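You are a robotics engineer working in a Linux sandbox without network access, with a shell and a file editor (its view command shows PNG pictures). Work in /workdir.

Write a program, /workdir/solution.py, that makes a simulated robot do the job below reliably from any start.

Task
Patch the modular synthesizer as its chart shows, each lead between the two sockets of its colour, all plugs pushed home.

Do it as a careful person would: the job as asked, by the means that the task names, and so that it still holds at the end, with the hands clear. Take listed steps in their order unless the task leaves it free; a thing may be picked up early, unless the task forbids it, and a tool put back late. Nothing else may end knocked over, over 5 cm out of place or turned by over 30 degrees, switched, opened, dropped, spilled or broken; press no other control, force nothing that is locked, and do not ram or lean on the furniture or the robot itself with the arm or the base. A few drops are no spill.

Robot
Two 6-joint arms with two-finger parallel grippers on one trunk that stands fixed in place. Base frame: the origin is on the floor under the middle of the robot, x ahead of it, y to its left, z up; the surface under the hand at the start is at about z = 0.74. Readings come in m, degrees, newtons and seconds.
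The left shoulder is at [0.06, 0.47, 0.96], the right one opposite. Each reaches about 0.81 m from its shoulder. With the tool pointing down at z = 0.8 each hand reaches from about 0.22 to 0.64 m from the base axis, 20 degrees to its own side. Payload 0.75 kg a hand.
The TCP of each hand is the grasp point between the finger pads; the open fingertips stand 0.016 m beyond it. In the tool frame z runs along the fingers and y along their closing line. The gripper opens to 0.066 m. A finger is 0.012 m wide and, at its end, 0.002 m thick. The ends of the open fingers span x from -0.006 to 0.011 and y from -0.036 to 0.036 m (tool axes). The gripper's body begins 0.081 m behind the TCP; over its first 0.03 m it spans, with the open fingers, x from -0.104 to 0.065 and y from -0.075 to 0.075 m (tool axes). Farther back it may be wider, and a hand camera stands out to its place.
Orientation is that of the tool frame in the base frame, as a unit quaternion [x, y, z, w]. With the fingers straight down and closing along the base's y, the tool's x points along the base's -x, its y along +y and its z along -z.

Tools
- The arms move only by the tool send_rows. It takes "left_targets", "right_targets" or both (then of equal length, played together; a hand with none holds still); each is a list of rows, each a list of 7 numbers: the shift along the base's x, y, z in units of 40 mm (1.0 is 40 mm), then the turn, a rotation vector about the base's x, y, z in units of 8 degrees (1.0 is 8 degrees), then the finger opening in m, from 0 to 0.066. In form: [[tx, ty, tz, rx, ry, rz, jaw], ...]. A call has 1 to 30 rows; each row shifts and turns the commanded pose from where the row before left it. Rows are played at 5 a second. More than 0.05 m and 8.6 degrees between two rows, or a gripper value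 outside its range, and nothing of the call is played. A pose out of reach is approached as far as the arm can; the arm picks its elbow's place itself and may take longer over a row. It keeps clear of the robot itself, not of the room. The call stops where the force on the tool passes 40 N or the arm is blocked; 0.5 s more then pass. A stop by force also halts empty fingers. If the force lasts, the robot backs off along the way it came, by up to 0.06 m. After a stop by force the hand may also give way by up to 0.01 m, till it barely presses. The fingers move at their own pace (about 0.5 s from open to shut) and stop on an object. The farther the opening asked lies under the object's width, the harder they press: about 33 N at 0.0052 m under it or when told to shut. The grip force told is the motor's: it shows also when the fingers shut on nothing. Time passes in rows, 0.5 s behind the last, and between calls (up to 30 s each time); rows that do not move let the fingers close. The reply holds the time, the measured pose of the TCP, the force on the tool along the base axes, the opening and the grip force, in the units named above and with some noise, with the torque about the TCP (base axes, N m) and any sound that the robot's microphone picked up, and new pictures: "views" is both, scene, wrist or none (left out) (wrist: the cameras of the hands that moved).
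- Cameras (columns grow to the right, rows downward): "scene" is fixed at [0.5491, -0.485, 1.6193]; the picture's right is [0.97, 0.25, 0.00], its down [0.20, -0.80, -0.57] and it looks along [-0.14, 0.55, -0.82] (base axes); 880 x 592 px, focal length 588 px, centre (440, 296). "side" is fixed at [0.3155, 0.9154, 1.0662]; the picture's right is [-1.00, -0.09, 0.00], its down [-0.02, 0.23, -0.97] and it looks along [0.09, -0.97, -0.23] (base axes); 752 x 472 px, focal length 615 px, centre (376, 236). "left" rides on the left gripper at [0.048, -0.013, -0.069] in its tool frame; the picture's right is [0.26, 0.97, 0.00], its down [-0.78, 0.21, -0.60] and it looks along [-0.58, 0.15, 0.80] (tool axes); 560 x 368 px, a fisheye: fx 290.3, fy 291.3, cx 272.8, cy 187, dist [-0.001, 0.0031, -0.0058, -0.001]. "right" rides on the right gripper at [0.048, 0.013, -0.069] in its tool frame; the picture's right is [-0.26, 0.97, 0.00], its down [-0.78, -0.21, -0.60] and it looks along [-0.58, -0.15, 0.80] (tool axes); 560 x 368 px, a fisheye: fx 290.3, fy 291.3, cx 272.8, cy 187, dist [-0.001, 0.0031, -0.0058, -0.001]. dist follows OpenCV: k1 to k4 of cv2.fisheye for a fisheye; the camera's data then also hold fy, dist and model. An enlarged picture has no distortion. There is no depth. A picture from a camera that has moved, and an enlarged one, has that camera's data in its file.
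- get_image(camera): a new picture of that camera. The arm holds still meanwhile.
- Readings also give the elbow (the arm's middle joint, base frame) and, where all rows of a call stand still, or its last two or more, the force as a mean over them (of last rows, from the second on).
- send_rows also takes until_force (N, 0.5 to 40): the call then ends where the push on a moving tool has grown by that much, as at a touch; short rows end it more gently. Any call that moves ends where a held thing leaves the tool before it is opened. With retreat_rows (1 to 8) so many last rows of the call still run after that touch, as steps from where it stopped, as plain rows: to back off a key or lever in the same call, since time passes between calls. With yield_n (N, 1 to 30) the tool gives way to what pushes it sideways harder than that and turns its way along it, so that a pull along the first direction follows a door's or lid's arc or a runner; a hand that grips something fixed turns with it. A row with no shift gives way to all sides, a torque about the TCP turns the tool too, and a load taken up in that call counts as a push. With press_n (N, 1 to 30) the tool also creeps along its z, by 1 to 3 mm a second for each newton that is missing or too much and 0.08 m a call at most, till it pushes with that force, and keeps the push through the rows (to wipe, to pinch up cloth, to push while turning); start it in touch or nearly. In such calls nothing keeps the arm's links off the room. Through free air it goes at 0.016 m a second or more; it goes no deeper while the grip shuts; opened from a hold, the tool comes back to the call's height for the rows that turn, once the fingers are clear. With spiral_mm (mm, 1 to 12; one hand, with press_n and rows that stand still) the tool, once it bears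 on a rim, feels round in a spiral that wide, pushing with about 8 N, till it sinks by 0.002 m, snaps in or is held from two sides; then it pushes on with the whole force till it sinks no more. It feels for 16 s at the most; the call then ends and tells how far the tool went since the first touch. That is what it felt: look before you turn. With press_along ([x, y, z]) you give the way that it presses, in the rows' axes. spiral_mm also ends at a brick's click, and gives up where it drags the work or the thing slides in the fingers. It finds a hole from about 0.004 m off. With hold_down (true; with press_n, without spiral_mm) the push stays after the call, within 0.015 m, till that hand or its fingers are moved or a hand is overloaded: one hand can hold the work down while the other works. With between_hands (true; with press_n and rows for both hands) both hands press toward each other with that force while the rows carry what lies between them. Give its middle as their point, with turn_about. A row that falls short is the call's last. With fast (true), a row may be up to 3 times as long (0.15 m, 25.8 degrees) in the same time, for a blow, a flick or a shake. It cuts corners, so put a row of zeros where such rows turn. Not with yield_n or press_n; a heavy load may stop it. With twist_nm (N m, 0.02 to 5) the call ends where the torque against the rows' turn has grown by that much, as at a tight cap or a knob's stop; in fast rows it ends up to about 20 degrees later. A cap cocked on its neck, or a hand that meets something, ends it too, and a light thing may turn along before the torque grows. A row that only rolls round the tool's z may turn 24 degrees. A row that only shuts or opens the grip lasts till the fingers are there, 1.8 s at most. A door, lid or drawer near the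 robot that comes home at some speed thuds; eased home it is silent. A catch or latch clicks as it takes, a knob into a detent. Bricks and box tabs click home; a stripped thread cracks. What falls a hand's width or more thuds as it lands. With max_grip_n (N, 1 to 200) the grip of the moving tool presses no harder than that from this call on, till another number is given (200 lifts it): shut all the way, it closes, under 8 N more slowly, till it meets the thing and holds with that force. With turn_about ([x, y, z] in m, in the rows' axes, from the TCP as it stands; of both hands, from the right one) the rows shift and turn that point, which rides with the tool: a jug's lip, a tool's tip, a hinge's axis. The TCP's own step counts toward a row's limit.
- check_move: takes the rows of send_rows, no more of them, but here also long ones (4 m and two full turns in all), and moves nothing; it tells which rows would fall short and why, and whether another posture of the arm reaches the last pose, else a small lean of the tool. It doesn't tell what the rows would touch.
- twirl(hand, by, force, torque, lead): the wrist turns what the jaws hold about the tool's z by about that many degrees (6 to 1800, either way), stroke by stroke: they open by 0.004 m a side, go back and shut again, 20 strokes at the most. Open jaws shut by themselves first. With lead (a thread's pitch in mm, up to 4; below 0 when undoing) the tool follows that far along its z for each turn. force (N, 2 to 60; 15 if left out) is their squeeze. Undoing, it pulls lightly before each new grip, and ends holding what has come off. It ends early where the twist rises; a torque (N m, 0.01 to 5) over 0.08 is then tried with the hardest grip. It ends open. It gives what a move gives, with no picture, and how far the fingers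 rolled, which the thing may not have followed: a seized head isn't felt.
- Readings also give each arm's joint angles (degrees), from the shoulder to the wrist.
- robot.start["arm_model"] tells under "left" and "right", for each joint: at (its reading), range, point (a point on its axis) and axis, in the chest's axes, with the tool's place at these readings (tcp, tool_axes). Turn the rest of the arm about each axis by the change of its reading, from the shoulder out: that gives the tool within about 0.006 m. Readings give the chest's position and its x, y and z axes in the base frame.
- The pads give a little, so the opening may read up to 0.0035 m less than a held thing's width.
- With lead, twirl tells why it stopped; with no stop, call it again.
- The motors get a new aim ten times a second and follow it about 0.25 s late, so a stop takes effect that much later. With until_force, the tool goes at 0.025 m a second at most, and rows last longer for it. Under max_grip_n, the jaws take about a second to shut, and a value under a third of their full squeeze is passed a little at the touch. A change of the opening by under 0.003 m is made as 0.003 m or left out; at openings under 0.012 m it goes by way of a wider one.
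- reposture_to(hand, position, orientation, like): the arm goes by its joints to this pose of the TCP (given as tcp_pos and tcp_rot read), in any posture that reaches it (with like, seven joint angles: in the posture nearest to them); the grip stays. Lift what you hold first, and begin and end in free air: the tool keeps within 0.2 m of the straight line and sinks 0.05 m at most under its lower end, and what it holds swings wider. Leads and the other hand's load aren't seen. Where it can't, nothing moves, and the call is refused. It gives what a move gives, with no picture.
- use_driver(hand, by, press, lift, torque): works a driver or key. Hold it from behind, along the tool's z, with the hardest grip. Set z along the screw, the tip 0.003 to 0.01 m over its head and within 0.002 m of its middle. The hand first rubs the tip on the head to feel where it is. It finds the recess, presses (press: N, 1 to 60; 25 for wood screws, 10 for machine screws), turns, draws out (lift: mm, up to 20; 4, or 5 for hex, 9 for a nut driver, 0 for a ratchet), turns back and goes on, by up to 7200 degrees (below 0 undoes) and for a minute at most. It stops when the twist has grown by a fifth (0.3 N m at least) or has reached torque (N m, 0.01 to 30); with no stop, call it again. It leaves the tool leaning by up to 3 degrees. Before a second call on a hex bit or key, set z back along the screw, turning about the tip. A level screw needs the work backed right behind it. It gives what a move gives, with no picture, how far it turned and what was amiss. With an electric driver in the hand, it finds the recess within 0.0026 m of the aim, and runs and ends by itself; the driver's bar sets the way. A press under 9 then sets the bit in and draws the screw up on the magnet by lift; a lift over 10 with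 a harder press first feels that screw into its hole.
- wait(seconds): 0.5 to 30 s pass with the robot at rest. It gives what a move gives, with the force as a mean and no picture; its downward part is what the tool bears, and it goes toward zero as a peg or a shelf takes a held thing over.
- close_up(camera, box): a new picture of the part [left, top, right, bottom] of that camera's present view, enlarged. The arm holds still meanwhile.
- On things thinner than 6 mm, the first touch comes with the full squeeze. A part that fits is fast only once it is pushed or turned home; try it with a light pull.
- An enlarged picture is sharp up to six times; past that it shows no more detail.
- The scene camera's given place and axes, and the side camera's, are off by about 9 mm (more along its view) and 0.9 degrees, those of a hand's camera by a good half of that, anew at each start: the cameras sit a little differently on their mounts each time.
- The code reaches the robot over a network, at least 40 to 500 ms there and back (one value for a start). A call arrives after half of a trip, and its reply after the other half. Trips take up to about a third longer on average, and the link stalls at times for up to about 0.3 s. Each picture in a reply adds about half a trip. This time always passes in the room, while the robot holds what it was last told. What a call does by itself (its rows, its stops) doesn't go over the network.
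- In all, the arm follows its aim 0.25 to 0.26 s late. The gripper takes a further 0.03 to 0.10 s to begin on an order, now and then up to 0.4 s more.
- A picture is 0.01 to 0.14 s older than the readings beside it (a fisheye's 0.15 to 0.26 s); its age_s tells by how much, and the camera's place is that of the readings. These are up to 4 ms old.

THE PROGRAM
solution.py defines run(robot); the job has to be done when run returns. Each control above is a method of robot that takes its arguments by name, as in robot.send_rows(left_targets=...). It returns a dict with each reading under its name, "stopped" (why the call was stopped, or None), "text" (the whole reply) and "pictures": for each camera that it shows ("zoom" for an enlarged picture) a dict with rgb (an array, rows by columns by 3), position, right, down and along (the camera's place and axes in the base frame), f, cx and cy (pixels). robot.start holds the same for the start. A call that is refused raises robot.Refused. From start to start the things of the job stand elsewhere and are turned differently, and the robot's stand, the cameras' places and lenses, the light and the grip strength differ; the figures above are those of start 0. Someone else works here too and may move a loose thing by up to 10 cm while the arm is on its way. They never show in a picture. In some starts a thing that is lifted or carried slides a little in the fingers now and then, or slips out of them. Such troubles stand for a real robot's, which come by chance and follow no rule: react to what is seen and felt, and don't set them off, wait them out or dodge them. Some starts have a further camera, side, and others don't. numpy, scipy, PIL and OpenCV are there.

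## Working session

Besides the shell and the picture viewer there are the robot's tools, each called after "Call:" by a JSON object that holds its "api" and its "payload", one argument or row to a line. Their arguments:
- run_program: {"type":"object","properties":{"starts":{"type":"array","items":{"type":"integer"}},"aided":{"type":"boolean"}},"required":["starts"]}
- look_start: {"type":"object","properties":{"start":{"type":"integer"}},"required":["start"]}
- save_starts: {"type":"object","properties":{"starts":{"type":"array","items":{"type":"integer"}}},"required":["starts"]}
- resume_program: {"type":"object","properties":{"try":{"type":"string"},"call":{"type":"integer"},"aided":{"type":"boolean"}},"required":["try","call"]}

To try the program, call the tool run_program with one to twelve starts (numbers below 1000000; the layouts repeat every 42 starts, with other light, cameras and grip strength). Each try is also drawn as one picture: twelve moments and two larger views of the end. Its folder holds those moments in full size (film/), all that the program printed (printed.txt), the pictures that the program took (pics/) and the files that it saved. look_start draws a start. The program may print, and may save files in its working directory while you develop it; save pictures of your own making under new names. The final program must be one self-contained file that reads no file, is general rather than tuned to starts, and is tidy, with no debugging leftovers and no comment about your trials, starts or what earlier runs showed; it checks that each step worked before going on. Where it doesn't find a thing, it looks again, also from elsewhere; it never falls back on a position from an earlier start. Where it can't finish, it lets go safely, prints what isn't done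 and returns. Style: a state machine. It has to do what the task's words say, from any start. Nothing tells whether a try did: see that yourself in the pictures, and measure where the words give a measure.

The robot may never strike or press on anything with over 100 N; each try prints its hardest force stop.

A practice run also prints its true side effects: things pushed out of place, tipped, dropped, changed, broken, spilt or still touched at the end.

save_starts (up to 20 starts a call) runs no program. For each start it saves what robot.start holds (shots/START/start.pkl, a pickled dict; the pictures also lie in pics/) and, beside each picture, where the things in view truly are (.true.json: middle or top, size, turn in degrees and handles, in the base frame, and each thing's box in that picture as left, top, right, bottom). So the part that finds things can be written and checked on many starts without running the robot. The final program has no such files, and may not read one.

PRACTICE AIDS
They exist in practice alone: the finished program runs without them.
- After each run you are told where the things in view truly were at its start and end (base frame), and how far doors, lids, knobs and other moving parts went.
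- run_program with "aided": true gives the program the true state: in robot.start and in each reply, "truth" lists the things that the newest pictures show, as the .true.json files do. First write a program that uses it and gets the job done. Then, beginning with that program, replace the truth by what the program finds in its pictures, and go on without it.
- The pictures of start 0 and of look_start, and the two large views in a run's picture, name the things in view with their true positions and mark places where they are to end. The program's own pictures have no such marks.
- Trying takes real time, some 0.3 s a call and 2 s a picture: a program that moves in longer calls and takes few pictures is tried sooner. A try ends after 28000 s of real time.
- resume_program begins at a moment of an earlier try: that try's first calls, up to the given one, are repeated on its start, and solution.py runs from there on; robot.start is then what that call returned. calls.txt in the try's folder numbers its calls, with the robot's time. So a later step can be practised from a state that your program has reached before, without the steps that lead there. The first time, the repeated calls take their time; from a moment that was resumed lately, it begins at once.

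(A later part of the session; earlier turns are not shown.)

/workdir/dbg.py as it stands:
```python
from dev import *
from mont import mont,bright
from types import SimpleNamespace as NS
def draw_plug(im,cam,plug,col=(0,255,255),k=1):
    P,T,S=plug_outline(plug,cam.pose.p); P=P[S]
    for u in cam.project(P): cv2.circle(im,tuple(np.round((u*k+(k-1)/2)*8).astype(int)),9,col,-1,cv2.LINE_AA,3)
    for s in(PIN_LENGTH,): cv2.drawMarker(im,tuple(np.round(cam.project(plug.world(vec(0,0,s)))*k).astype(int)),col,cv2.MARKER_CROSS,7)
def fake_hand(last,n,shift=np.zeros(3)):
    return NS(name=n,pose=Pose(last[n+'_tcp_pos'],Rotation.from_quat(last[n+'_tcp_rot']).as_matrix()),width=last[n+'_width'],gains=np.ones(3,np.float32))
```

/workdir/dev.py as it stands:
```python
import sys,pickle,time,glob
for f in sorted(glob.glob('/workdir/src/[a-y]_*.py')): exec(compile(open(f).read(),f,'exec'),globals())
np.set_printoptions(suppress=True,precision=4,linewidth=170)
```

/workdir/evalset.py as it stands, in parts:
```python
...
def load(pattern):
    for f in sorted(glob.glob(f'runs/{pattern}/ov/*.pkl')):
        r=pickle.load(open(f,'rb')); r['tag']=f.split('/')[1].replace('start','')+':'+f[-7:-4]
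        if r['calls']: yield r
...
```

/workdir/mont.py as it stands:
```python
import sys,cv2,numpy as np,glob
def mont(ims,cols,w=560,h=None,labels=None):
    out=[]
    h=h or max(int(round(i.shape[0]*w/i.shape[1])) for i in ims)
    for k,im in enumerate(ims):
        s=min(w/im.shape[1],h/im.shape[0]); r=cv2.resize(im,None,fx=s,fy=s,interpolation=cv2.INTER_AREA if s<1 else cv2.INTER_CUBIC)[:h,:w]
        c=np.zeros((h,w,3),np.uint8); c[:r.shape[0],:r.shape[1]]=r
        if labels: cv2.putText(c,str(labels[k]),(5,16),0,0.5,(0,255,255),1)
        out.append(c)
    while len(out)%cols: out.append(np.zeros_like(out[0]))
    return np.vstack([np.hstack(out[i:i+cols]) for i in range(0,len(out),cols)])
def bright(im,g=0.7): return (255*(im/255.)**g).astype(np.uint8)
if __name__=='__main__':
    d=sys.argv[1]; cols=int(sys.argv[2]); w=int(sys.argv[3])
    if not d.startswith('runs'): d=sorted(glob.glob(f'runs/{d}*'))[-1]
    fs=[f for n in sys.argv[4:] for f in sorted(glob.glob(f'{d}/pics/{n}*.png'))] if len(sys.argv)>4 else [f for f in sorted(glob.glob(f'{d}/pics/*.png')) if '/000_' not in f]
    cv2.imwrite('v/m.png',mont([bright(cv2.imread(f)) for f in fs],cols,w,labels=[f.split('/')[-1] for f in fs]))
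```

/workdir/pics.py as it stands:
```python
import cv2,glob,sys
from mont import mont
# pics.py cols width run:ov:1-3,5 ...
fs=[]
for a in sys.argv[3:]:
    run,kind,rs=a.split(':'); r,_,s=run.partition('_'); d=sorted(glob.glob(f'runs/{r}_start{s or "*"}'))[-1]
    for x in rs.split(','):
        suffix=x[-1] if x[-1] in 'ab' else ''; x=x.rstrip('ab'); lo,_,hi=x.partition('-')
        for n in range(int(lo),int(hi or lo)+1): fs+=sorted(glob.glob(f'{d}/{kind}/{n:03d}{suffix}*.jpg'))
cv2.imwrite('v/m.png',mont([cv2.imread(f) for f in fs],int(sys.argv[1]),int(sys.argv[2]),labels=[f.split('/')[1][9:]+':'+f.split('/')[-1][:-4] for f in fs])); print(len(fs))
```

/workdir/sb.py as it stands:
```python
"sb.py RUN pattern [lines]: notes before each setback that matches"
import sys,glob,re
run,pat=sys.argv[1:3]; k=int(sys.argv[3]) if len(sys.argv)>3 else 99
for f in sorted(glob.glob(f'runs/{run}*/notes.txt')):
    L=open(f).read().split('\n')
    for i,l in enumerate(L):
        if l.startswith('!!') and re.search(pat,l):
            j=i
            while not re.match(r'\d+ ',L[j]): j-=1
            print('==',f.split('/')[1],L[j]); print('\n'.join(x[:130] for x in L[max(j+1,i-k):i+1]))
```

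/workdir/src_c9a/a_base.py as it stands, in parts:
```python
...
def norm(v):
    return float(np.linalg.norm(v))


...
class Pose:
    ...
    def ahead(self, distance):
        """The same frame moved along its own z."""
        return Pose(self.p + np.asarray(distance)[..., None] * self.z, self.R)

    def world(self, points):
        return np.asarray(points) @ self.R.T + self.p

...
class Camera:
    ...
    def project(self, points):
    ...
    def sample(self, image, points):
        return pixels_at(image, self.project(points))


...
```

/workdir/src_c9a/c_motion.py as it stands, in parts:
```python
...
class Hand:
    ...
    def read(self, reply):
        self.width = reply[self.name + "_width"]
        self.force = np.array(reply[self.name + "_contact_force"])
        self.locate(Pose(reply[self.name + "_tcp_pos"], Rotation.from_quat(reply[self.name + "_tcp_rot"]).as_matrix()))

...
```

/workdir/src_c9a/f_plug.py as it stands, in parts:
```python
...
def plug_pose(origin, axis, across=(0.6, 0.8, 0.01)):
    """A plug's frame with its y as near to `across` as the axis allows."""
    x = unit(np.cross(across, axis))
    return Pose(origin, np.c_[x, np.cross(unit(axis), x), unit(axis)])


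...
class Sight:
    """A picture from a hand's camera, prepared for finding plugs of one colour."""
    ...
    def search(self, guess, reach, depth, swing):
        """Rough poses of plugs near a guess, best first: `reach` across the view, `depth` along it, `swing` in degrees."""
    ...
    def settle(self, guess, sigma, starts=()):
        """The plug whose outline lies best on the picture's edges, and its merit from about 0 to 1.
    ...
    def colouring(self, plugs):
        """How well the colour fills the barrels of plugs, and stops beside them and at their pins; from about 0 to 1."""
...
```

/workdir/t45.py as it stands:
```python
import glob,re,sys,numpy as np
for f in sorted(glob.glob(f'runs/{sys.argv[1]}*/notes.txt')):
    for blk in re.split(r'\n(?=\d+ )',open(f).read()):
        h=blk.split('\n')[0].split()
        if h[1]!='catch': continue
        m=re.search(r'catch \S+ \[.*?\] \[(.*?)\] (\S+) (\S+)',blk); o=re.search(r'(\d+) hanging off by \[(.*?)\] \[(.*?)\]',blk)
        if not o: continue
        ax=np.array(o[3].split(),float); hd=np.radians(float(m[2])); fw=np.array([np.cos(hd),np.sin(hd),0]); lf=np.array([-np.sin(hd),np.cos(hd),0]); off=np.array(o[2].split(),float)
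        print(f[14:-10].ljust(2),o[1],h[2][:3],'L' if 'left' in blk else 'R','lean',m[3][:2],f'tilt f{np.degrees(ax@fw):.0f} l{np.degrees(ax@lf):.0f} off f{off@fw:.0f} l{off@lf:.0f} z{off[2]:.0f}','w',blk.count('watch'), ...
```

```bash
cd /workdir
python3 t45.py 032 | grep -B0 FAIL; python3 t45.py 032 | grep -c . ; python3 t45.py 032 | grep -v FAIL | grep ' L ' | head -30
```

```text
10 20 whi L lean 34 tilt f1 l5 off f2 l9 z-3 w 3 (1 3 3) (4 -0 2) (2 1 4) FAIL
--
10 186 red L lean 30 tilt f-1 l-6 off f-14 l4 z-4 w 3 (3 0 -1) (5 -4 -1) (-3 -1 5) FAIL
--
12 190 red L lean 30 tilt f3 l-5 off f-10 l-22 z-7 w 3 (8 -2 -6) (9 1 -6) (-4 7 0) FAIL
12 198 red L lean 30 tilt f4 l-4 off f13 l-26 z-5 w 4 (3 6 -2) (9 14 -8) (3 7 -3) FAIL
12 207 red R lean 30 tilt f-9 l-5 off f-16 l37 z6 w 0 FAIL
12 209 red R lean 30 tilt f1 l-0 off f7 l17 z-20 w 0 FAIL
--
17 299 red L lean 30 tilt f-0 l-6 off f15 l-3 z6 w 3 (6 -3 -0) (-4 -0 4) (-2 8 0) FAIL
17 307 red L lean 30 tilt f3 l-3 off f26 l6 z11 w 6 (6 6 -6) (4 16 -7) (2 12 -10) FAIL
17 318 red L lean 30 tilt f2 l-3 off f26 l10 z-3 w 3 (-2 -1 4) (-3 2 7) (6 2 -2) FAIL
17 326 red L lean 30 tilt f3 l-2 off f13 l9 z9 w 3 (-2 -5 9) (12 8 -7) (-8 -7 7) FAIL
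--
18 85 ora R lean 30 tilt f5 l3 off f4 l5 z1 w 5 (-4 1 -4) (1 5 -3) (-1 -0 2) FAIL
--
19 182 red L lean 30 tilt f2 l-5 off f-4 l-4 z-10 w 3 (5 2 -3) (1 5 -5) (-4 5 -2) FAIL
--
9  171 red L lean 30 tilt f0 l-6 off f-2 l-3 z-8 w 3 (5 4 0) (2 7 -3) (-4 11 -2) FAIL
98
10 28 whi L lean 34 tilt f6 l3 off f-8 l10 z2 w 3 (4 1 -0) (0 -0 1) 35.1 
10 194 red L lean 30 tilt f-1 l-7 off f-24 l-2 z10 w 4 (6 6 3) (8 -3 -2) (3 0 0) 37.2 
10 231 yel L lean 30 tilt f-3 l3 off f1 l27 z-0 w 3 (3 2 -0) (0 -1 1) 31.2 
10 272 blu L lean 30 tilt f3 l-4 off f39 l2 z-2 w 3 (-1 2 -1) 30.0 
11 17 whi L lean 30 tilt f-4 l0 off f-3 l5 z11 w 3 (1 1 1) 29.9 
11 135 ora L lean 30 tilt f4 l3 off f43 l9 z-5 w 3 (2 2 1) (2 -0 -0) 29.1 
11 181 red L lean 30 tilt f-3 l-5 off f18 l4 z17 w 3 (2 0 2) (-1 1 -2) (-0 0 1) 32.5 
11 215 yel L lean 30 tilt f-5 l-2 off f3 l9 z2 w 3 (4 -2 -2) (-2 2 2) 32.7 
11 255 blu L lean 30 tilt f-5 l-2 off f-18 l3 z-5 w 3 (-1 3 -0) 32.1 
12 75 pur L lean 30 tilt f2 l4 off f25 l22 z3 w 3 (3 0 -0) (-0 1 1) 30.2 
12 112 whi L lean 30 tilt f-4 l1 off f1 l22 z14 w 3 (2 -2 -0) (-1 1 1) 30.8 
12 150 ora L lean 38 tilt f-6 l3 off f9 l-4 z9 w 3 (2 0 4) (3 1 4) (4 2 3) 37.6 
12 216 red L lean 30 tilt f-3 l4 off f-6 l-4 z4 w 3 (3 2 5) (0 -1 -0) 29.0 
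12 254 yel L lean 30 tilt f3 l4 off f10 l1 z6 w 3 (3 -0 3) (1 1 2) (-0 0 0) 31.1 
12 294 blu L lean 30 tilt f-5 l-3 off f12 l-16 z9 w 3 (-3 3 1) (0 -2 0) 31.1 
13 15 whi L lean 30 tilt f3 l5 off f15 l14 z5 w 3 (3 -1 0) (0 0 1) 33.0 
13 52 ora L lean 30 tilt f-5 l3 off f-14 l4 z-2 w 3 (-1 2 3) (0 -2 2) (0 -2 2) 33.7 
13 99 red L lean 30 tilt f-2 l-5 off f9 l-2 z7 w 3 (4 1 4) (1 1 2) 33.8 
13 136 yel L lean 30 tilt f1 l6 off f18 l20 z-0 w 3 (3 1 2) (1 -0 0) 31.0 
13 174 blu L lean 30 tilt f-6 l-3 off f15 l2 z11 w 3 (-2 0 -2) (1 0 0) 29.8 
14 16 whi L lean 30 tilt f4 l5 off f7 l10 z4 w 3 (4 2 2) (0 -1 -0) 31.1 
14 154 ora L lean 34 tilt f1 l4 off f15 l-4 z12 w 3 (3 2 2) (-4 -3 -3) (0 -1 1) 34.1 
14 206 red L lean 30 tilt f6 l3 off f18 l22 z-7 w 3 (4 1 0) (1 -1 1) 30.7 
14 241 yel L lean 30 tilt f0 l6 off f12 l34 z-10 w 3 (3 -2 2) (1 -1 0) 31.0 
14 278 blu L lean 30 tilt f3 l-6 off f-6 l-2 z2 w 3 (0 0 -4) (1 4 -2) (-2 5 -1) 33.8 
15 56 whi L lean 38 tilt f1 l5 off f13 l6 z6 w 3 (3 2 0) (-1 1 1) 40.5 
15 186 red L lean 30 tilt f5 l2 off f11 l20 z-6 w 3 (2 2 2) 31.3 
15 221 yel L lean 30 tilt f-6 l-1 off f-4 l-1 z1 w 3 (3 2 3) (-0 1 -1) 32.1 
15 257 blu L lean 30 tilt f-2 l-5 off f2 l0 z4 w 3 (1 2 1) 28.8 
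17 143 pur L lean 30 tilt f5 l2 off f23 l23 z-0 w 3 (5 1 1) (-0 -1 1) 32.3 
```

View /workdir/runs/032_start14/film.png

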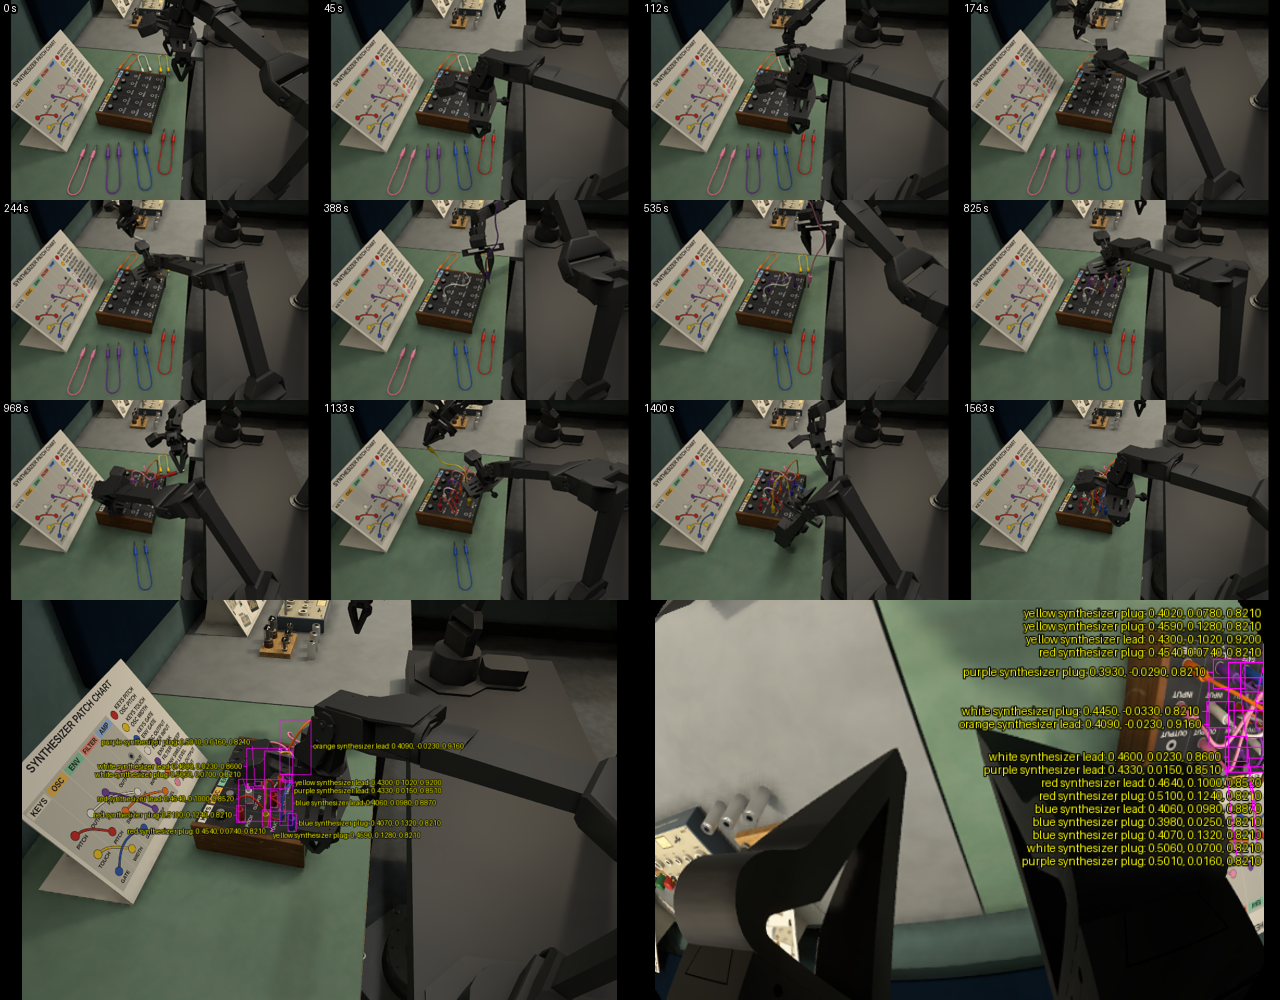

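```bash
cd /workdir && python3 sb.py 032_start17 'catch:' | cut -c1-120 | head -50; python3 pics.py 6 300 032_17:ov:303-305,314-316,322-324 032_9:ov:175-177 032_10:ov:190-192 032_12:ov:194-196
```

```text
== 032_start17 758 catch red t=1141 real=2317
   298 catch 0.0 [345 51.8 1266] [407 82.1 934] -34.5 30.0
   299 hanging off by [10.6 -10.8 5.7] [-0.06 -0.08 -1.00] 0.93
   300 watch [0.00 0.00 0.00] 0.87
   301 watch [0.12 -0.18 -0.07] 0.85
   302 watch [0.12 -0.72 0.17] 0.87
   303 take 0.0 [6.3 -3.4 -0.3] 0.76
   304 take 0.0 [-4.3 -0.1 3.5] 0.65
   305 take 0.0 [-2.0 8.1 0.3] 0.79
!! 775 catch: the left hand does not get at the barrel
== 032_start17 777 catch red t=1180 real=2378
   306 catch 0.0 [247 -54.7 1174] [318 -30.1 847] -46.8 30.0
   307 hanging off by [22.1 -15.3 11.2] [-0.00 -0.08 -1.00] 1.06
   308 watch [0.00 0.00 0.00] 1.05
   309 watch [-1.4 -0.7 -1.3] 1.02
   310 watch [1.4 -0.2 -2.8] 1.02
   311 watch [2.9 -1.3 -5.1] 1.02
   312 watch [0.8 -0.4 -2.6] 1.00
   313 watch [0.35 0.35 -0.50] 0.96
   314 take 0.0 [5.6 5.6 -6.0] 1.02
   315 take 0.0 [3.5 15.9 -6.8] 1.00
   316 take 0.0 [2.5 12.1 -9.6] 0.92
!! 799 catch: the left hand does not get at the barrel
== 032_start17 802 catch red t=1228 real=2466
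   317 catch 0.0 [234 -142 1248] [325 -127 947] -48.2 30.0
   318 hanging off by [24.6 -13.1 -3.1] [-0.01 -0.06 -1.00] 1.16
   319 watch [0.00 0.00 0.00] 1.19
   320 watch [-0.30 -0.84 -0.85] 1.20
   321 watch [-0.03 -0.47 -0.18] 1.20
   322 take 0.0 [-1.7 -1.4 3.6] 1.14
   323 take 0.0 [-3.0 1.9 6.8] 1.07
   324 take 0.0 [5.8 1.6 -2.4] 1.15
!! 819 catch: the left hand does not get at the barrel
== 032_start17 821 catch red t=1266 real=2545
   325 catch 0.0 [235 -58.0 1327] [328 -24.3 1050] -64.6 30.0
   326 hanging off by [13.7 -7.6 9.2] [-0.01 -0.06 -1.00] 1.19
   327 watch [0.00 0.00 0.00] 1.14
   328 watch [0.52 0.38 -0.42] 1.14
   329 watch [0.66 0.41 -0.23] 1.12
   330 take 0.0 [-2.3 -5.2 8.7] 1.09
   331 take 0.0 [11.7 7.7 -6.6] 1.07
   332 take 0.0 [-7.8 -6.9 6.7] 1.06
!! 837 catch: the left hand does not get at the barrel
18
```

View /workdir/v/m.png

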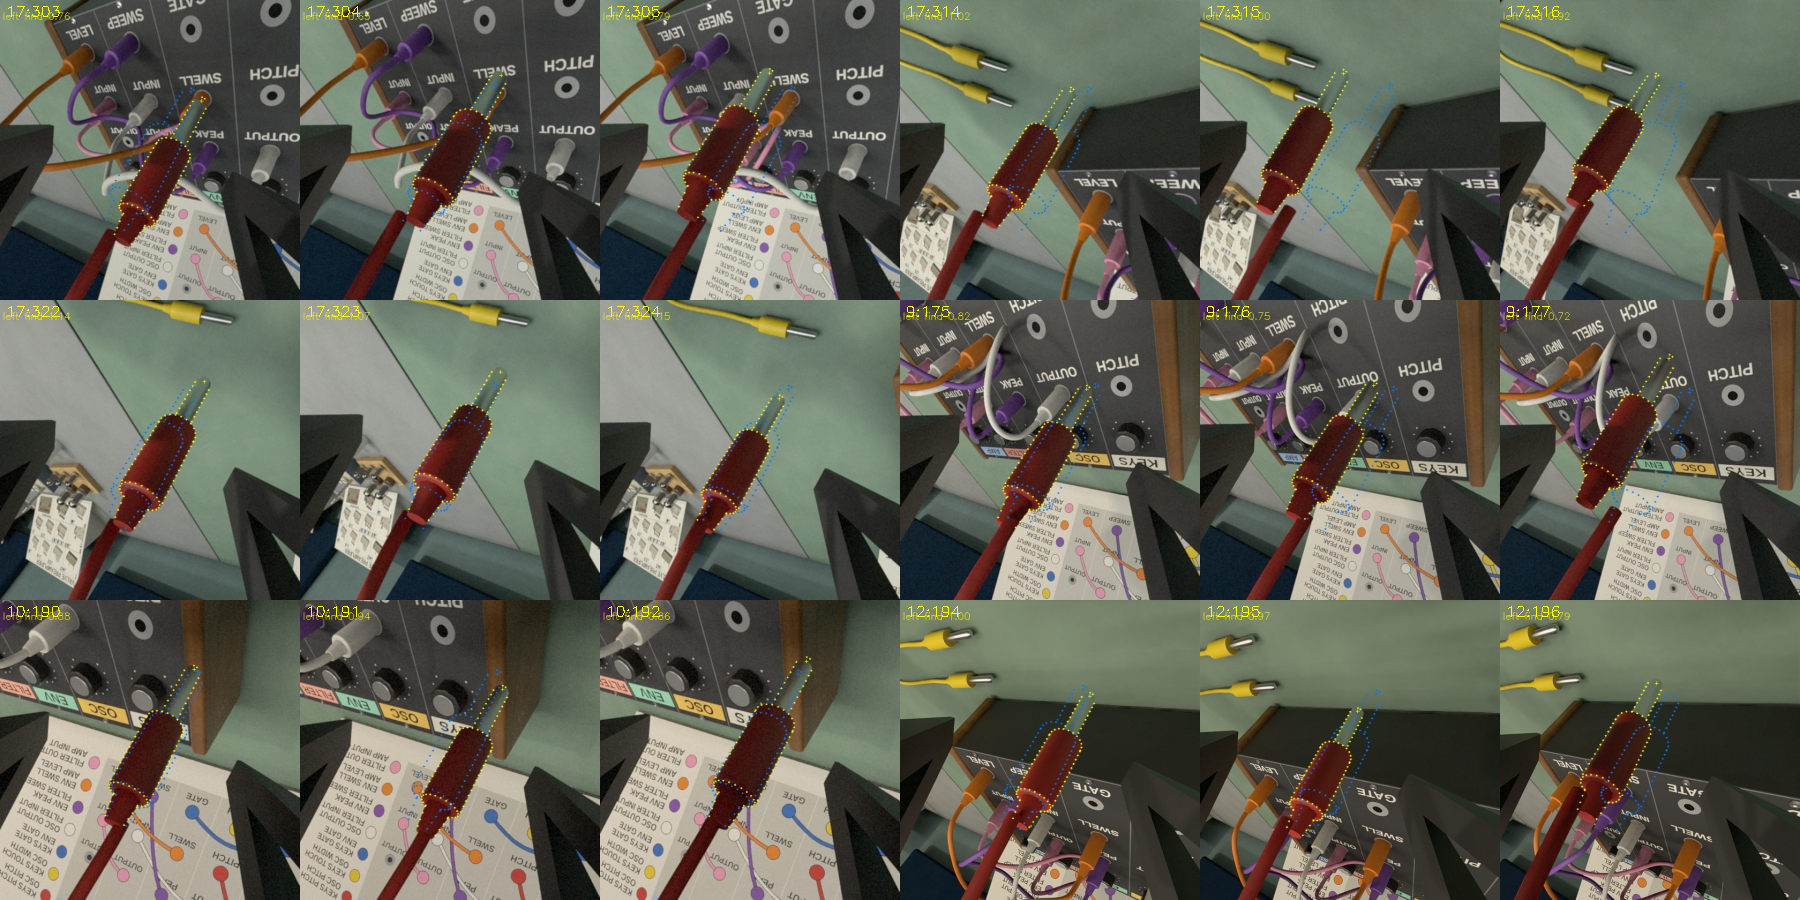

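```bash
cd /workdir && cat > t54.py <<'E'
import glob,re,sys,numpy as np,collections
R=[]
for f in sorted(glob.glob('runs/028*/notes.txt')+glob.glob('runs/032*/notes.txt')):
    for blk in re.split(r'\n(?=\d+ )',open(f).read()):
        h=blk.split('\n')[0].split()
        if h[1]!='catch': continue
        m=re.search(r'catch \S+ \[.*?\] \[(.*?)\] (\S+) (\S+)',blk); o=re.search(r'(\d+) hanging off by \[(.*?)\] \[(.*?)\]',blk)
        T=[np.array(t.split(),float) for t in re.findall(r'take 0.0 \[(.*?)\]',blk)]
        if not o or not T: continue
        ax=np.array(o[3].split(),float); hd=np.radians(float(m[2])); fw=np.array([np.cos(hd),np.sin(hd),0]); lf=np.array([-np.sin(hd),np.cos(hd),0])
        side=1 if 'left' in blk else -1
        R.append((18-side*np.degrees(ax@lf),float(m[3])+np.degrees(ax@fw),max([np.linalg.norm(t) for t in T[1:]],default=0),'!!' in blk,side))
R=np.array(R)
print('rows: lean from vertical, cols: cant from vertical; entries: worst later miss, * = fail')
for lo,hi in((15,24),(24,28),(28,31),(31,34),(34,38),(38,50)):
    print(lo,hi,end=' ')
    for a,b in((10,14),(14,17),(17,20),(20,22.5),(22.5,27)):
        S=R[(R[:,1]>=lo)&(R[:,1]<hi)&(R[:,0]>=a)&(R[:,0]<b)]
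        print('|',' '.join(f"{s[2]:.0f}{'*' if s[3] else ''}" for s in S).ljust(34),end='')
    print()
E
python3 t54.py
```

```text
rows: lean from vertical, cols: cant from vertical; entries: worst later miss, * = fail
15 24 | 4 1 3 2                           | 0 0                               | 1 0 2 0 1 3                       | 8* 7* 0                           | 6 4 2                             
24 28 | 5 10* 4 2 14* 4 8* 13* 14* 0 2    | 1 0 2 2 0 1 3 0 1 3               | 0 0 2 0 3                         | 0 5 5 3 2 1 1 2                   | 5 0 3 18 2 7* 8* 4 4 1 2          
28 31 | 3 2 4 2 5 0 2 2                   | 9*                                | 8* 4                              | 10* 11* 11* 11* 0                 | 0 7* 9 2 9 0 8* 6 3 4 12* 1       
31 34 | 1 2 1 1 1 2 0 1 0 1 1 3 0 0       | 6 3 2 1                           | 0 15*                             | 2 0 18* 18* 8*                    | 2* 11* 5 7* 4 6 2 8               
34 38 | 5* 5 2 0                          | 0 2 1 0 1 0 2                     | 2 2 0 0 2                         | 2 6*                              | 2                                 
38 50 | 2 1                               | 1                                 | 4 0                               |                                   |                                   
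```

```bash
cd /workdir && sed -n '/ pick white/,$p' runs/032_start21/notes.txt | cut -c1-130 | head -90
```

```text
39 pick white t=81 real=106
     7 lying
    11 lying [354 -210 744 -111 68.7] [392 -224 745 -111 67.8]
    12 lying [350 -211 745 -110 64.8] [389 -225 745 -111 62.2]
    12 pick right pin 0.0 inserter left ((3, 1), (1, 0))
!! 49 pick: the white plug is not where it was expected
51 recover white t=117 real=183
56 pick red t=125 real=187
    15 lying [284 246 747 -94.6 78.7] [242 252 747 -100 75.6]
    15 pick left barrel 0.0 inserter left ((1, 1), (0, 0))
    16 take 55.0 [-3.4 1.7 -53.2] 0.96
    17 take 20.0 [0.7 -1.3 -20.3] 1.00
    18 take 0.0 [0.92 0.36 -0.34] 0.82
    18 width 12.5
    19 held left [-18.0 0.2 9.6] -91.1 0.27 12.5
70 hand_back red t=153 real=223
    20 held left [-18.1 0.3 9.7] -91.2 0.27 12.5
    20 pass 0.0 [275 28.5 1196] [-0.49 -0.81 0.31]
    21 seen off by [-0.8 -3.2 4.2] 3.5
    22 take 20.0 [-0.7 0.4 -17.7] 0.69
    23 take 0.0 [-1.5 -1.1 0.1] 0.54
    23 width 4.9
    24 held right [-13.0 -0.0 9.1] 95.4 0.07 4.9
82 catch red t=178 real=274
    24 catch 0.0 [291 19.5 1200] [348 83.8 899] -49.5 30.0
    25 hanging off by [13.8 -3.6 6.8] [-0.06 -0.08 -1.00] 1.01
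    26 watch [0.00 0.00 0.00] 0.95
    27 watch [0.29 -0.24 -0.00] 1.00
    28 watch [0.36 -0.53 0.40] 0.97
    29 take 0.0 [3.7 -0.1 -2.5] 0.90
    30 take 0.0 [5.1 1.2 -2.6] 0.85
    31 take 0.0 [1.0 1.1 2.2] 0.85
    31 width 12.5
    32 held left [16.7 1.8 21.6] 37.2 0.44 12.5
102 insert red t=222 real=349
    32 insert (1, 1) 0.0 heading -70.9 [-12.8 -238 136] aside [0.00 0.00 0.00]
    33 held left [16.4 1.9 22.3] 35.6 0.62 12.5
106 find_hole red t=237 real=380
    34 held left [16.3 1.7 21.8] 34.1 0.65 12.5
    34 tip [1.4 -0.4 16.3] rings 7.7 panel [-1.1 -0.9 1.9]
    35 held left [16.5 1.6 21.0] 33.5 0.64 12.5
    35 tip [0.2 1.2 10.4] rings 7.3 panel [-0.9 -0.9 2.1]
    36 held left [16.8 1.4 21.1] 35.0 0.62 12.2
    36 tip [-0.3 0.5 -4.3] rings 5.6 panel [-0.7 -0.7 2.4]
    37 held left [17.1 1.3 20.9] 36.8 0.52 12.2
    37 tip [-0.3 0.5 -10.9] rings 5.2 panel [-0.8 -0.7 2.3]
    38 held left [17.6 1.1 20.4] 38.9 0.53 12.2
    38 tip [-0.7 0.8 -11.0] rings 5.2 panel [-0.7 -0.8 2.2]
    39 held left [17.5 1.0 20.3] 37.3 0.53 12.2
    39 tip [-0.4 1.2 6.1] rings 7.5 panel [-0.7 -1.2 2.0]
    40 held left [18.1 0.9 19.9] 40.1 0.51 12.2
    40 tip [-0.4 0.3 -3.6] rings 6.7 panel [-0.9 -0.6 2.3]
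    41 held left [17.9 0.9 20.2] 39.9 0.45 12.2
    41 tip [-0.4 0.7 -14.7] rings 5.3 panel [-0.7 -0.9 2.4]
    42 cord at pin 0.03
123 push_home red t=252 real=414
    42 push 17 [-0.7 1.6 6.1] 0
    42 push 21 [-0.9 1.8 0.4] 1
134 hand_over red t=272 real=439
    44 held right [-12.6 -0.1 8.4] 96.2 0.09 4.9
    44 pass 0.0 [200 59.1 949] [-0.68 -0.73 -0.04]
    45 seen off by [1.7 2.3 -1.4] -2.1
    46 take 20.0 [-0.1 -1.7 -18.9] 0.96
    47 take 0.0 [-0.65 0.11 0.58] 0.96
    47 width 12.2
    48 held left [12.2 0.1 23.7] 24.1 0.73 12.2
146 insert red t=292 real=473
    48 insert (0, 0) 0.0 heading -60.9 [-49.7 -125 247] aside [0.00 0.00 0.00]
    49 held left [12.0 0.1 24.2] 22.4 0.56 12.5
151 find_hole red t=308 real=499
    50 held left [11.8 0.1 24.4] 22.5 0.51 12.5
    50 tip [0.7 1.8 15.3] rings 3.3 panel [-2.2 -1.2 1.8]
    51 held left [11.7 0.1 24.5] 22.4 0.52 12.5
    51 tip [0.1 -0.1 10.6] rings 3.1 panel [-2.1 -1.0 1.9]
    52 held left [11.6 0.2 24.7] 21.9 0.51 12.5
    52 tip [0.7 -0.5 -3.4] rings 1.8 panel [-2.1 -1.0 2.4]
    53 held left [12.2 0.1 24.2] 23.7 0.49 12.5
    53 tip [0.1 -0.1 -10.9] rings 1.3 panel [-1.8 -0.7 2.3]
    54 held left [12.7 0.0 23.7] 26.0 0.43 12.2
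    54 tip [-0.4 0.5 -10.9] rings 1.4 panel [-1.8 -0.8 2.2]
    55 held left [12.5 -0.0 24.0] 25.4 0.56 12.5
    55 tip [1.4 2.5 5.8] rings 2.8 panel [-1.9 -1.2 1.9]
    56 held left [12.4 0.0 24.0] 25.5 0.47 12.5
    56 tip [-0.5 0.4 -7.1] rings 1.8 panel [-1.9 -0.8 2.6]
    57 held left [12.6 0.0 24.0] 26.1 0.41 12.5
    57 tip [-0.5 0.5 -13.5] rings 1.4 panel [-1.9 -0.7 2.4]
    58 cord at pin 0.03
168 push_home red t=322 real=545
    58 push 17 [-1.1 1.1 5.2] 0
    58 push 21 [-0.80 1.05 0.82] 1
```

```bash
cd /workdir && awk '/^[0-9]+ /{p=($3=="white")} p' runs/032_start21/notes.txt | cut -c1-130 | sed -n '8,200p' | grep -v 'tip \[' | head -130
```

```text
179 pick white t=342 real=578
    60 lying [389 -225 745 -110 65.3] [350 -211 745 -110 63.9]
    60 pick right barrel 0.0 inserter right ((1, 0), (3, 1))
    61 take 55.0 [-7.1 -4.5 -56.1] 0.60
    62 take 20.0 [3.6 -1.2 -16.3] 0.55
    63 take 0.0 [-0.7 0.5 -1.8] 0.45
    64 take 0.0 [-0.7 0.1 -1.5] 0.44
    64 width 12.8
    65 held right [24.2 -1.1 6.8] 101.8 0.18 12.8
195 hand_back white t=372 real=610
    66 held right [24.2 -1.0 6.6] 101.7 0.22 12.8
    66 pass 0.0 [461 -4.7 1112] [-0.97 -0.17 -0.19]
!! 199 hand_back: the plug in the right hand cannot be seen
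201 recover white t=387 real=641
203 hand_back white t=392 real=643
    69 held right [24.2 -1.0 8.7] 96.0 0.16 12.5
    69 pass 0.0 [350 43.4 1293] [-0.99 0.01 -0.17]
    70 seen off by [-1.4 1.4 -2.2] 4.4
    71 take 20.0 [1.2 4.4 -16.1] 0.39
    72 take 0.0 [0.34 0.65 1.10] 0.42
    72 width 3.8
!! 211 hand_back: the left hand missed the pin
213 recover white t=403 real=668
215 hand_back white t=408 real=675
    74 held right [24.4 -0.8 8.4] 92.8 0.22 12.8
    74 pass 0.0 [249 144 1199] [-0.97 -0.16 -0.15]
    75 seen off by [1.0 2.9 -5.6] 5.6
    76 take 20.0 [3.3 1.4 -15.4] 0.31
    77 take 0.0 [-1.0 -0.6 2.0] 0.41
    78 take 0.0 [-1.7 -3.2 -4.9] 0.37
    79 take 0.0 [2.1 1.8 2.1] 0.33
    79 width 2.3
!! 228 hand_back: the left hand missed the pin
230 recover white t=431 real=724
232 hand_back white t=434 real=727
    81 held right [24.8 -0.7 8.1] 91.4 0.21 12.5
    81 pass 0.0 [362 76.7 1242] [-0.99 0.09 -0.10]
!! 235 hand_back: the plug in the right hand cannot be seen
237 recover white t=444 real=753
239 lay_down white t=450 real=756
586 pick white t=1098 real=1960
   203 lying [451 -354 746 161 77.9] [440 -361 744 135 64.5]
   203 pick right barrel 0.0 inserter right ((1, 0), (3, 1))
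   204 take 55.0 [-5.1 -1.9 -53.0] 0.70
   205 take 20.0 [3.1 -1.3 -20.5] 0.47
   206 take 0.0 [0.2 2.6 -0.6] 0.47
   206 width 12.8
   207 held right [22.9 -0.6 7.9] 97.7 0.15 12.5
600 hand_back white t=1127 real=1997
   208 held right [22.9 -0.6 8.0] 97.8 0.18 12.5
   208 pass 0.0 [326 -194 1145] [-0.99 -0.06 0.15]
!! 604 hand_back: the plug in the right hand cannot be seen
606 recover white t=1137 real=2022
608 hand_back white t=1143 real=2025
   211 held right [23.0 -0.5 9.4] 91.6 0.23 12.5
   211 pass 0.0 [320 -53.2 1202] [-1.00 -0.01 -0.03]
!! 611 hand_back: the plug in the right hand cannot be seen
613 recover white t=1147 real=2041
615 hand_back white t=1153 real=2045
   214 held right [23.0 -0.6 9.5] 92.6 0.18 12.5
   214 pass 0.0 [342 19.6 1300] [-0.98 0.13 -0.18]
   215 seen off by [-2.6 5.6 2.2] 4.3
   216 take 20.0 [1.6 0.3 -22.1] 0.46
   217 take 0.0 [-0.03 1.29 1.25] 0.50
   217 width 3.8
!! 623 hand_back: the left hand missed the pin
625 recover white t=1168 real=2078
627 hand_back white t=1172 real=2084
   219 held right [24.2 -0.4 7.1] 96.6 0.23 12.5
   219 pass 0.0 [357 38.0 1201] [-0.99 0.01 -0.17]
   220 seen off by [1.9 6.1 1.4] 0.5
   221 take 20.0 [-0.6 1.0 -20.4] 0.35
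   222 take 0.0 [-0.5 2.0 2.4] 0.46
   223 take 0.0 [0.79 0.04 0.07] 0.46
   223 width 2.3
!! 637 hand_back: the left hand missed the pin
639 recover white t=1186 real=2120
641 lay_down white t=1190 real=2128
649 pick white t=1220 real=2171
   225 lying [458 -245 745 50.7 73.4]
   225 pick right barrel 0.0 inserter right ((1, 0), (3, 1))
   226 take 55.0 [0.2 -3.6 -52.9] 0.91
   227 take 20.0 [1.5 0.6 -19.3] 0.79
   228 take 0.0 [1.4 0.1 -0.9] 0.71
   228 width 12.8
   229 held right [-17.4 -0.4 11.4] -84.5 0.24 12.5
662 hand_back white t=1243 real=2204
   230 held right [-17.3 -0.5 11.2] -84.6 0.25 12.5
   230 pass 0.0 [365 28.3 1229] [-0.44 0.88 0.15]
   231 seen off by [-2.2 4.5 1.2] -1.9
   232 take 20.0 [-3.5 2.8 -19.6] 0.78
   233 take 0.0 [-2.8 2.3 -0.4] 0.69
   234 take 0.0 [-0.8 -0.2 -2.2] 0.71
   235 take 0.0 [-0.6 0.4 -1.4] 0.69
   235 width 4.9
   236 held left [-13.8 -0.0 12.6] 99.6 0.06 4.9
678 catch white t=1271 real=2250
   236 catch 0.0 [469 -23.6 1122] [544 -71.9 822] 62.1 34.0
   237 hanging off by [11.6 17.7 6.7] [-0.09 0.05 -0.99] 0.61
   238 watch [0.00 0.00 0.00] 0.76
   239 watch [-0.23 -0.20 0.33] 0.76
   240 watch [-0.42 -0.25 0.53] 0.77
   241 take 0.0 [3.5 -2.7 -3.3] 0.53
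   242 take 0.0 [-1.5 -0.9 0.1] 0.51
   242 width 12.8
   243 held right [18.4 -1.8 23.1] 40.8 0.19 12.8
695 insert white t=1312 real=2312
   243 insert (1, 0) 0.0 heading 106.9 [-2.8 187 151] aside [-0.0 -24.0 0.0]
   244 held right [18.0 -1.9 23.8] 37.3 0.39 12.8
699 find_hole white t=1329 real=2340
   245 held right [18.0 -1.9 23.6] 37.0 0.42 12.8
   246 held right [18.1 -1.8 23.3] 36.6 0.47 12.8
   247 held right [18.1 -1.7 23.2] 36.6 0.33 12.8
   248 held right [18.1 -1.8 23.2] 36.7 0.27 12.8
   249 held right [18.2 -1.7 22.9] 36.9 0.28 12.8
   250 held right [18.4 -1.4 22.8] 37.5 0.30 12.8
   251 held right [18.4 -1.4 22.7] 37.0 0.36 12.8
   252 held right [18.2 -1.3 22.5] 36.5 0.28 12.5
   253 held right [18.2 -1.4 22.7] 36.2 0.31 12.8
   254 cord at pin 0.01
718 push_home white t=1345 real=2386
!! 719 push_home: stopped in row 14 (right hand): the force on the tool passed its limit at 40 N (the readings are from after the 
721 recover white t=1349 real=2397
721 push_home white t=1349 real=2397
   255 push 17 [-0.7 1.2 -1.8] 1
731 hand_over white t=1364 real=2420
   257 held left [-14.0 0.0 12.8] 99.3 0.05 4.9
   257 pass 0.0 [497 149 994] [-0.00 0.95 0.32]
   258 seen off by [-3.1 3.7 -0.5] -2.2
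   259 take 20.0 [4.1 -2.0 -16.8] 0.73
```

```bash
cd /workdir && tail -12 runs/032_start21/notes.txt | cut -c1-150; python3 pics.py 5 360 032_21:ov:12,13,63,66,67,70,71,72,78,82,209,212,215,217,223
```

```text
   257 held left [-14.0 0.0 12.8] 99.3 0.05 4.9
   257 pass 0.0 [497 149 994] [-0.00 0.95 0.32]
   258 seen off by [-3.1 3.7 -0.5] -2.2
   259 take 20.0 [4.1 -2.0 -16.8] 0.73
   260 take 0.0 [-0.7 -3.1 1.5] 0.65
   261 take 0.0 [0.6 -2.6 1.6] 0.68
   261 width 12.8
   262 held right [13.7 -0.9 25.6] 26.2 0.64 12.5
745 insert white t=1393 real=2496
   262 insert (3, 1) 0.0 heading 137.2 [-8.0 103 155] aside [20.8 -12.0 0.0]
!! 747 insert: stopped in row 15 (right hand): the force on the tool passed its limit at 40 N (the readings are from after the stop); the commanded po
749 recover white t=1405 real=2529
15
```

View /workdir/v/m.png

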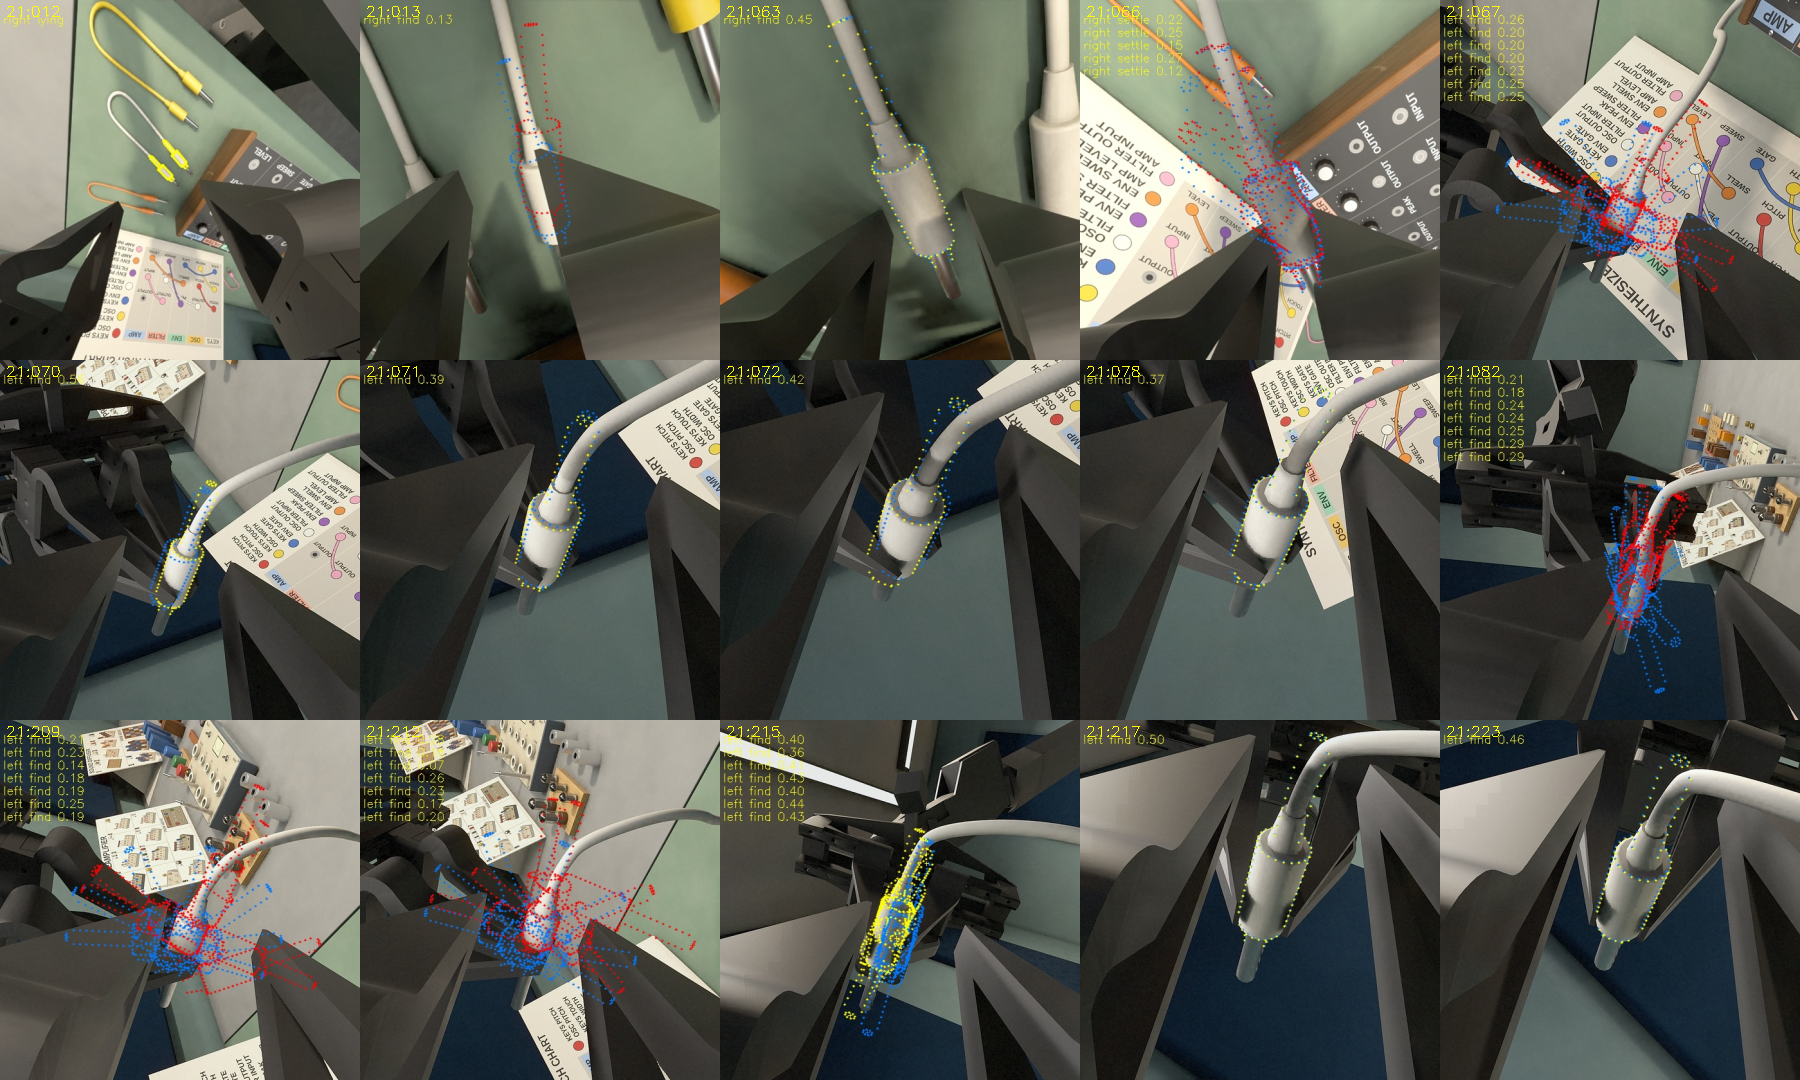

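```bash
cd /workdir && cat > t55.py <<'E'
from dbg import *
class Refused(Exception): pass
ims=[]
for run,n in (('032_start21',12),('032_start21',61),('032_start21',203),('032_start21',62)):
    r=pickle.load(open(f'runs/{run}/ov/{n:03d}.pkl','rb')); s=Sight(r['cam'],r['hand'],'white')
    res=r['calls'][-1][3]
    if r['calls'][0][0]=='lying': res=r['calls'][0][3][0]
    plug=res[0]; mid=plug.ahead(-0.015)
    rev=plug_pose(mid.p,-plug.z).ahead(0.015)
    for p in (plug,rev):
        q,m=s.settle(p,vec(0.004,0.004,0.004,10,4),[p]); print(run,n,f'{m:.2f} col {s.colouring(q):.2f}')
    u,v=s.camera.project(mid.p).astype(int); h=70 if n in(12,203) else 260
    crop=lambda im: cv2.resize(im[max(v-h,0):v+h,max(u-h,0):u+h],(420,420),interpolation=cv2.INTER_NEAREST)
    ims+=[crop(s.camera.rgb[:,:,::-1]),crop(np.dstack([s.like*255]*3).astype(np.uint8))]
    print(r['hand'].gains,s.camera.sample(s.camera.rgb,plug.world([(0,0,x) for x in(0.02,0.01,-0.015,-0.04,-0.05)])).tolist())
cv2.imwrite('v/m.png',mont(ims,4,420))
E
python3 t55.py; python3 sb.py 032_start19 'not where'
```

```text
032_start21 12 0.65 col 0.48
032_start21 12 0.69 col 0.50
[1.2967 1.3084 1.3176] [[255, 250, 222], [246, 234, 206], [228, 217, 191], [156, 154, 145], [109, 103, 93]]
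032_start21 61 0.62 col 0.63
032_start21 61 0.92 col 0.80
[1.2967 1.3084 1.3176] [[128, 121, 106], [130, 123, 108], [198, 185, 159], [115, 106, 97], [50, 42, 33]]
032_start21 203 0.78 col 0.50
032_start21 203 0.87 col 0.58
[1.2967 1.3084 1.3176] [[254, 252, 232], [247, 245, 224], [251, 249, 224], [83, 80, 66], [84, 86, 70]]
032_start21 62 0.55 col 0.47
032_start21 62 0.81 col 0.69
[1.2967 1.3084 1.3176] [[116, 110, 98], [113, 105, 92], [203, 187, 160], [104, 93, 83], [56, 45, 35]]
== 032_start19 39 pick white t=76 real=81
     7 lying
    10 lying [369 -216 745 -92.4 53.5] [410 -217 745 -92.4 52.2]
    10 pick right pin 0.0 inserter left ((3, 1), (1, 0))
!! 47 pick: the white plug is not where it was expected
```

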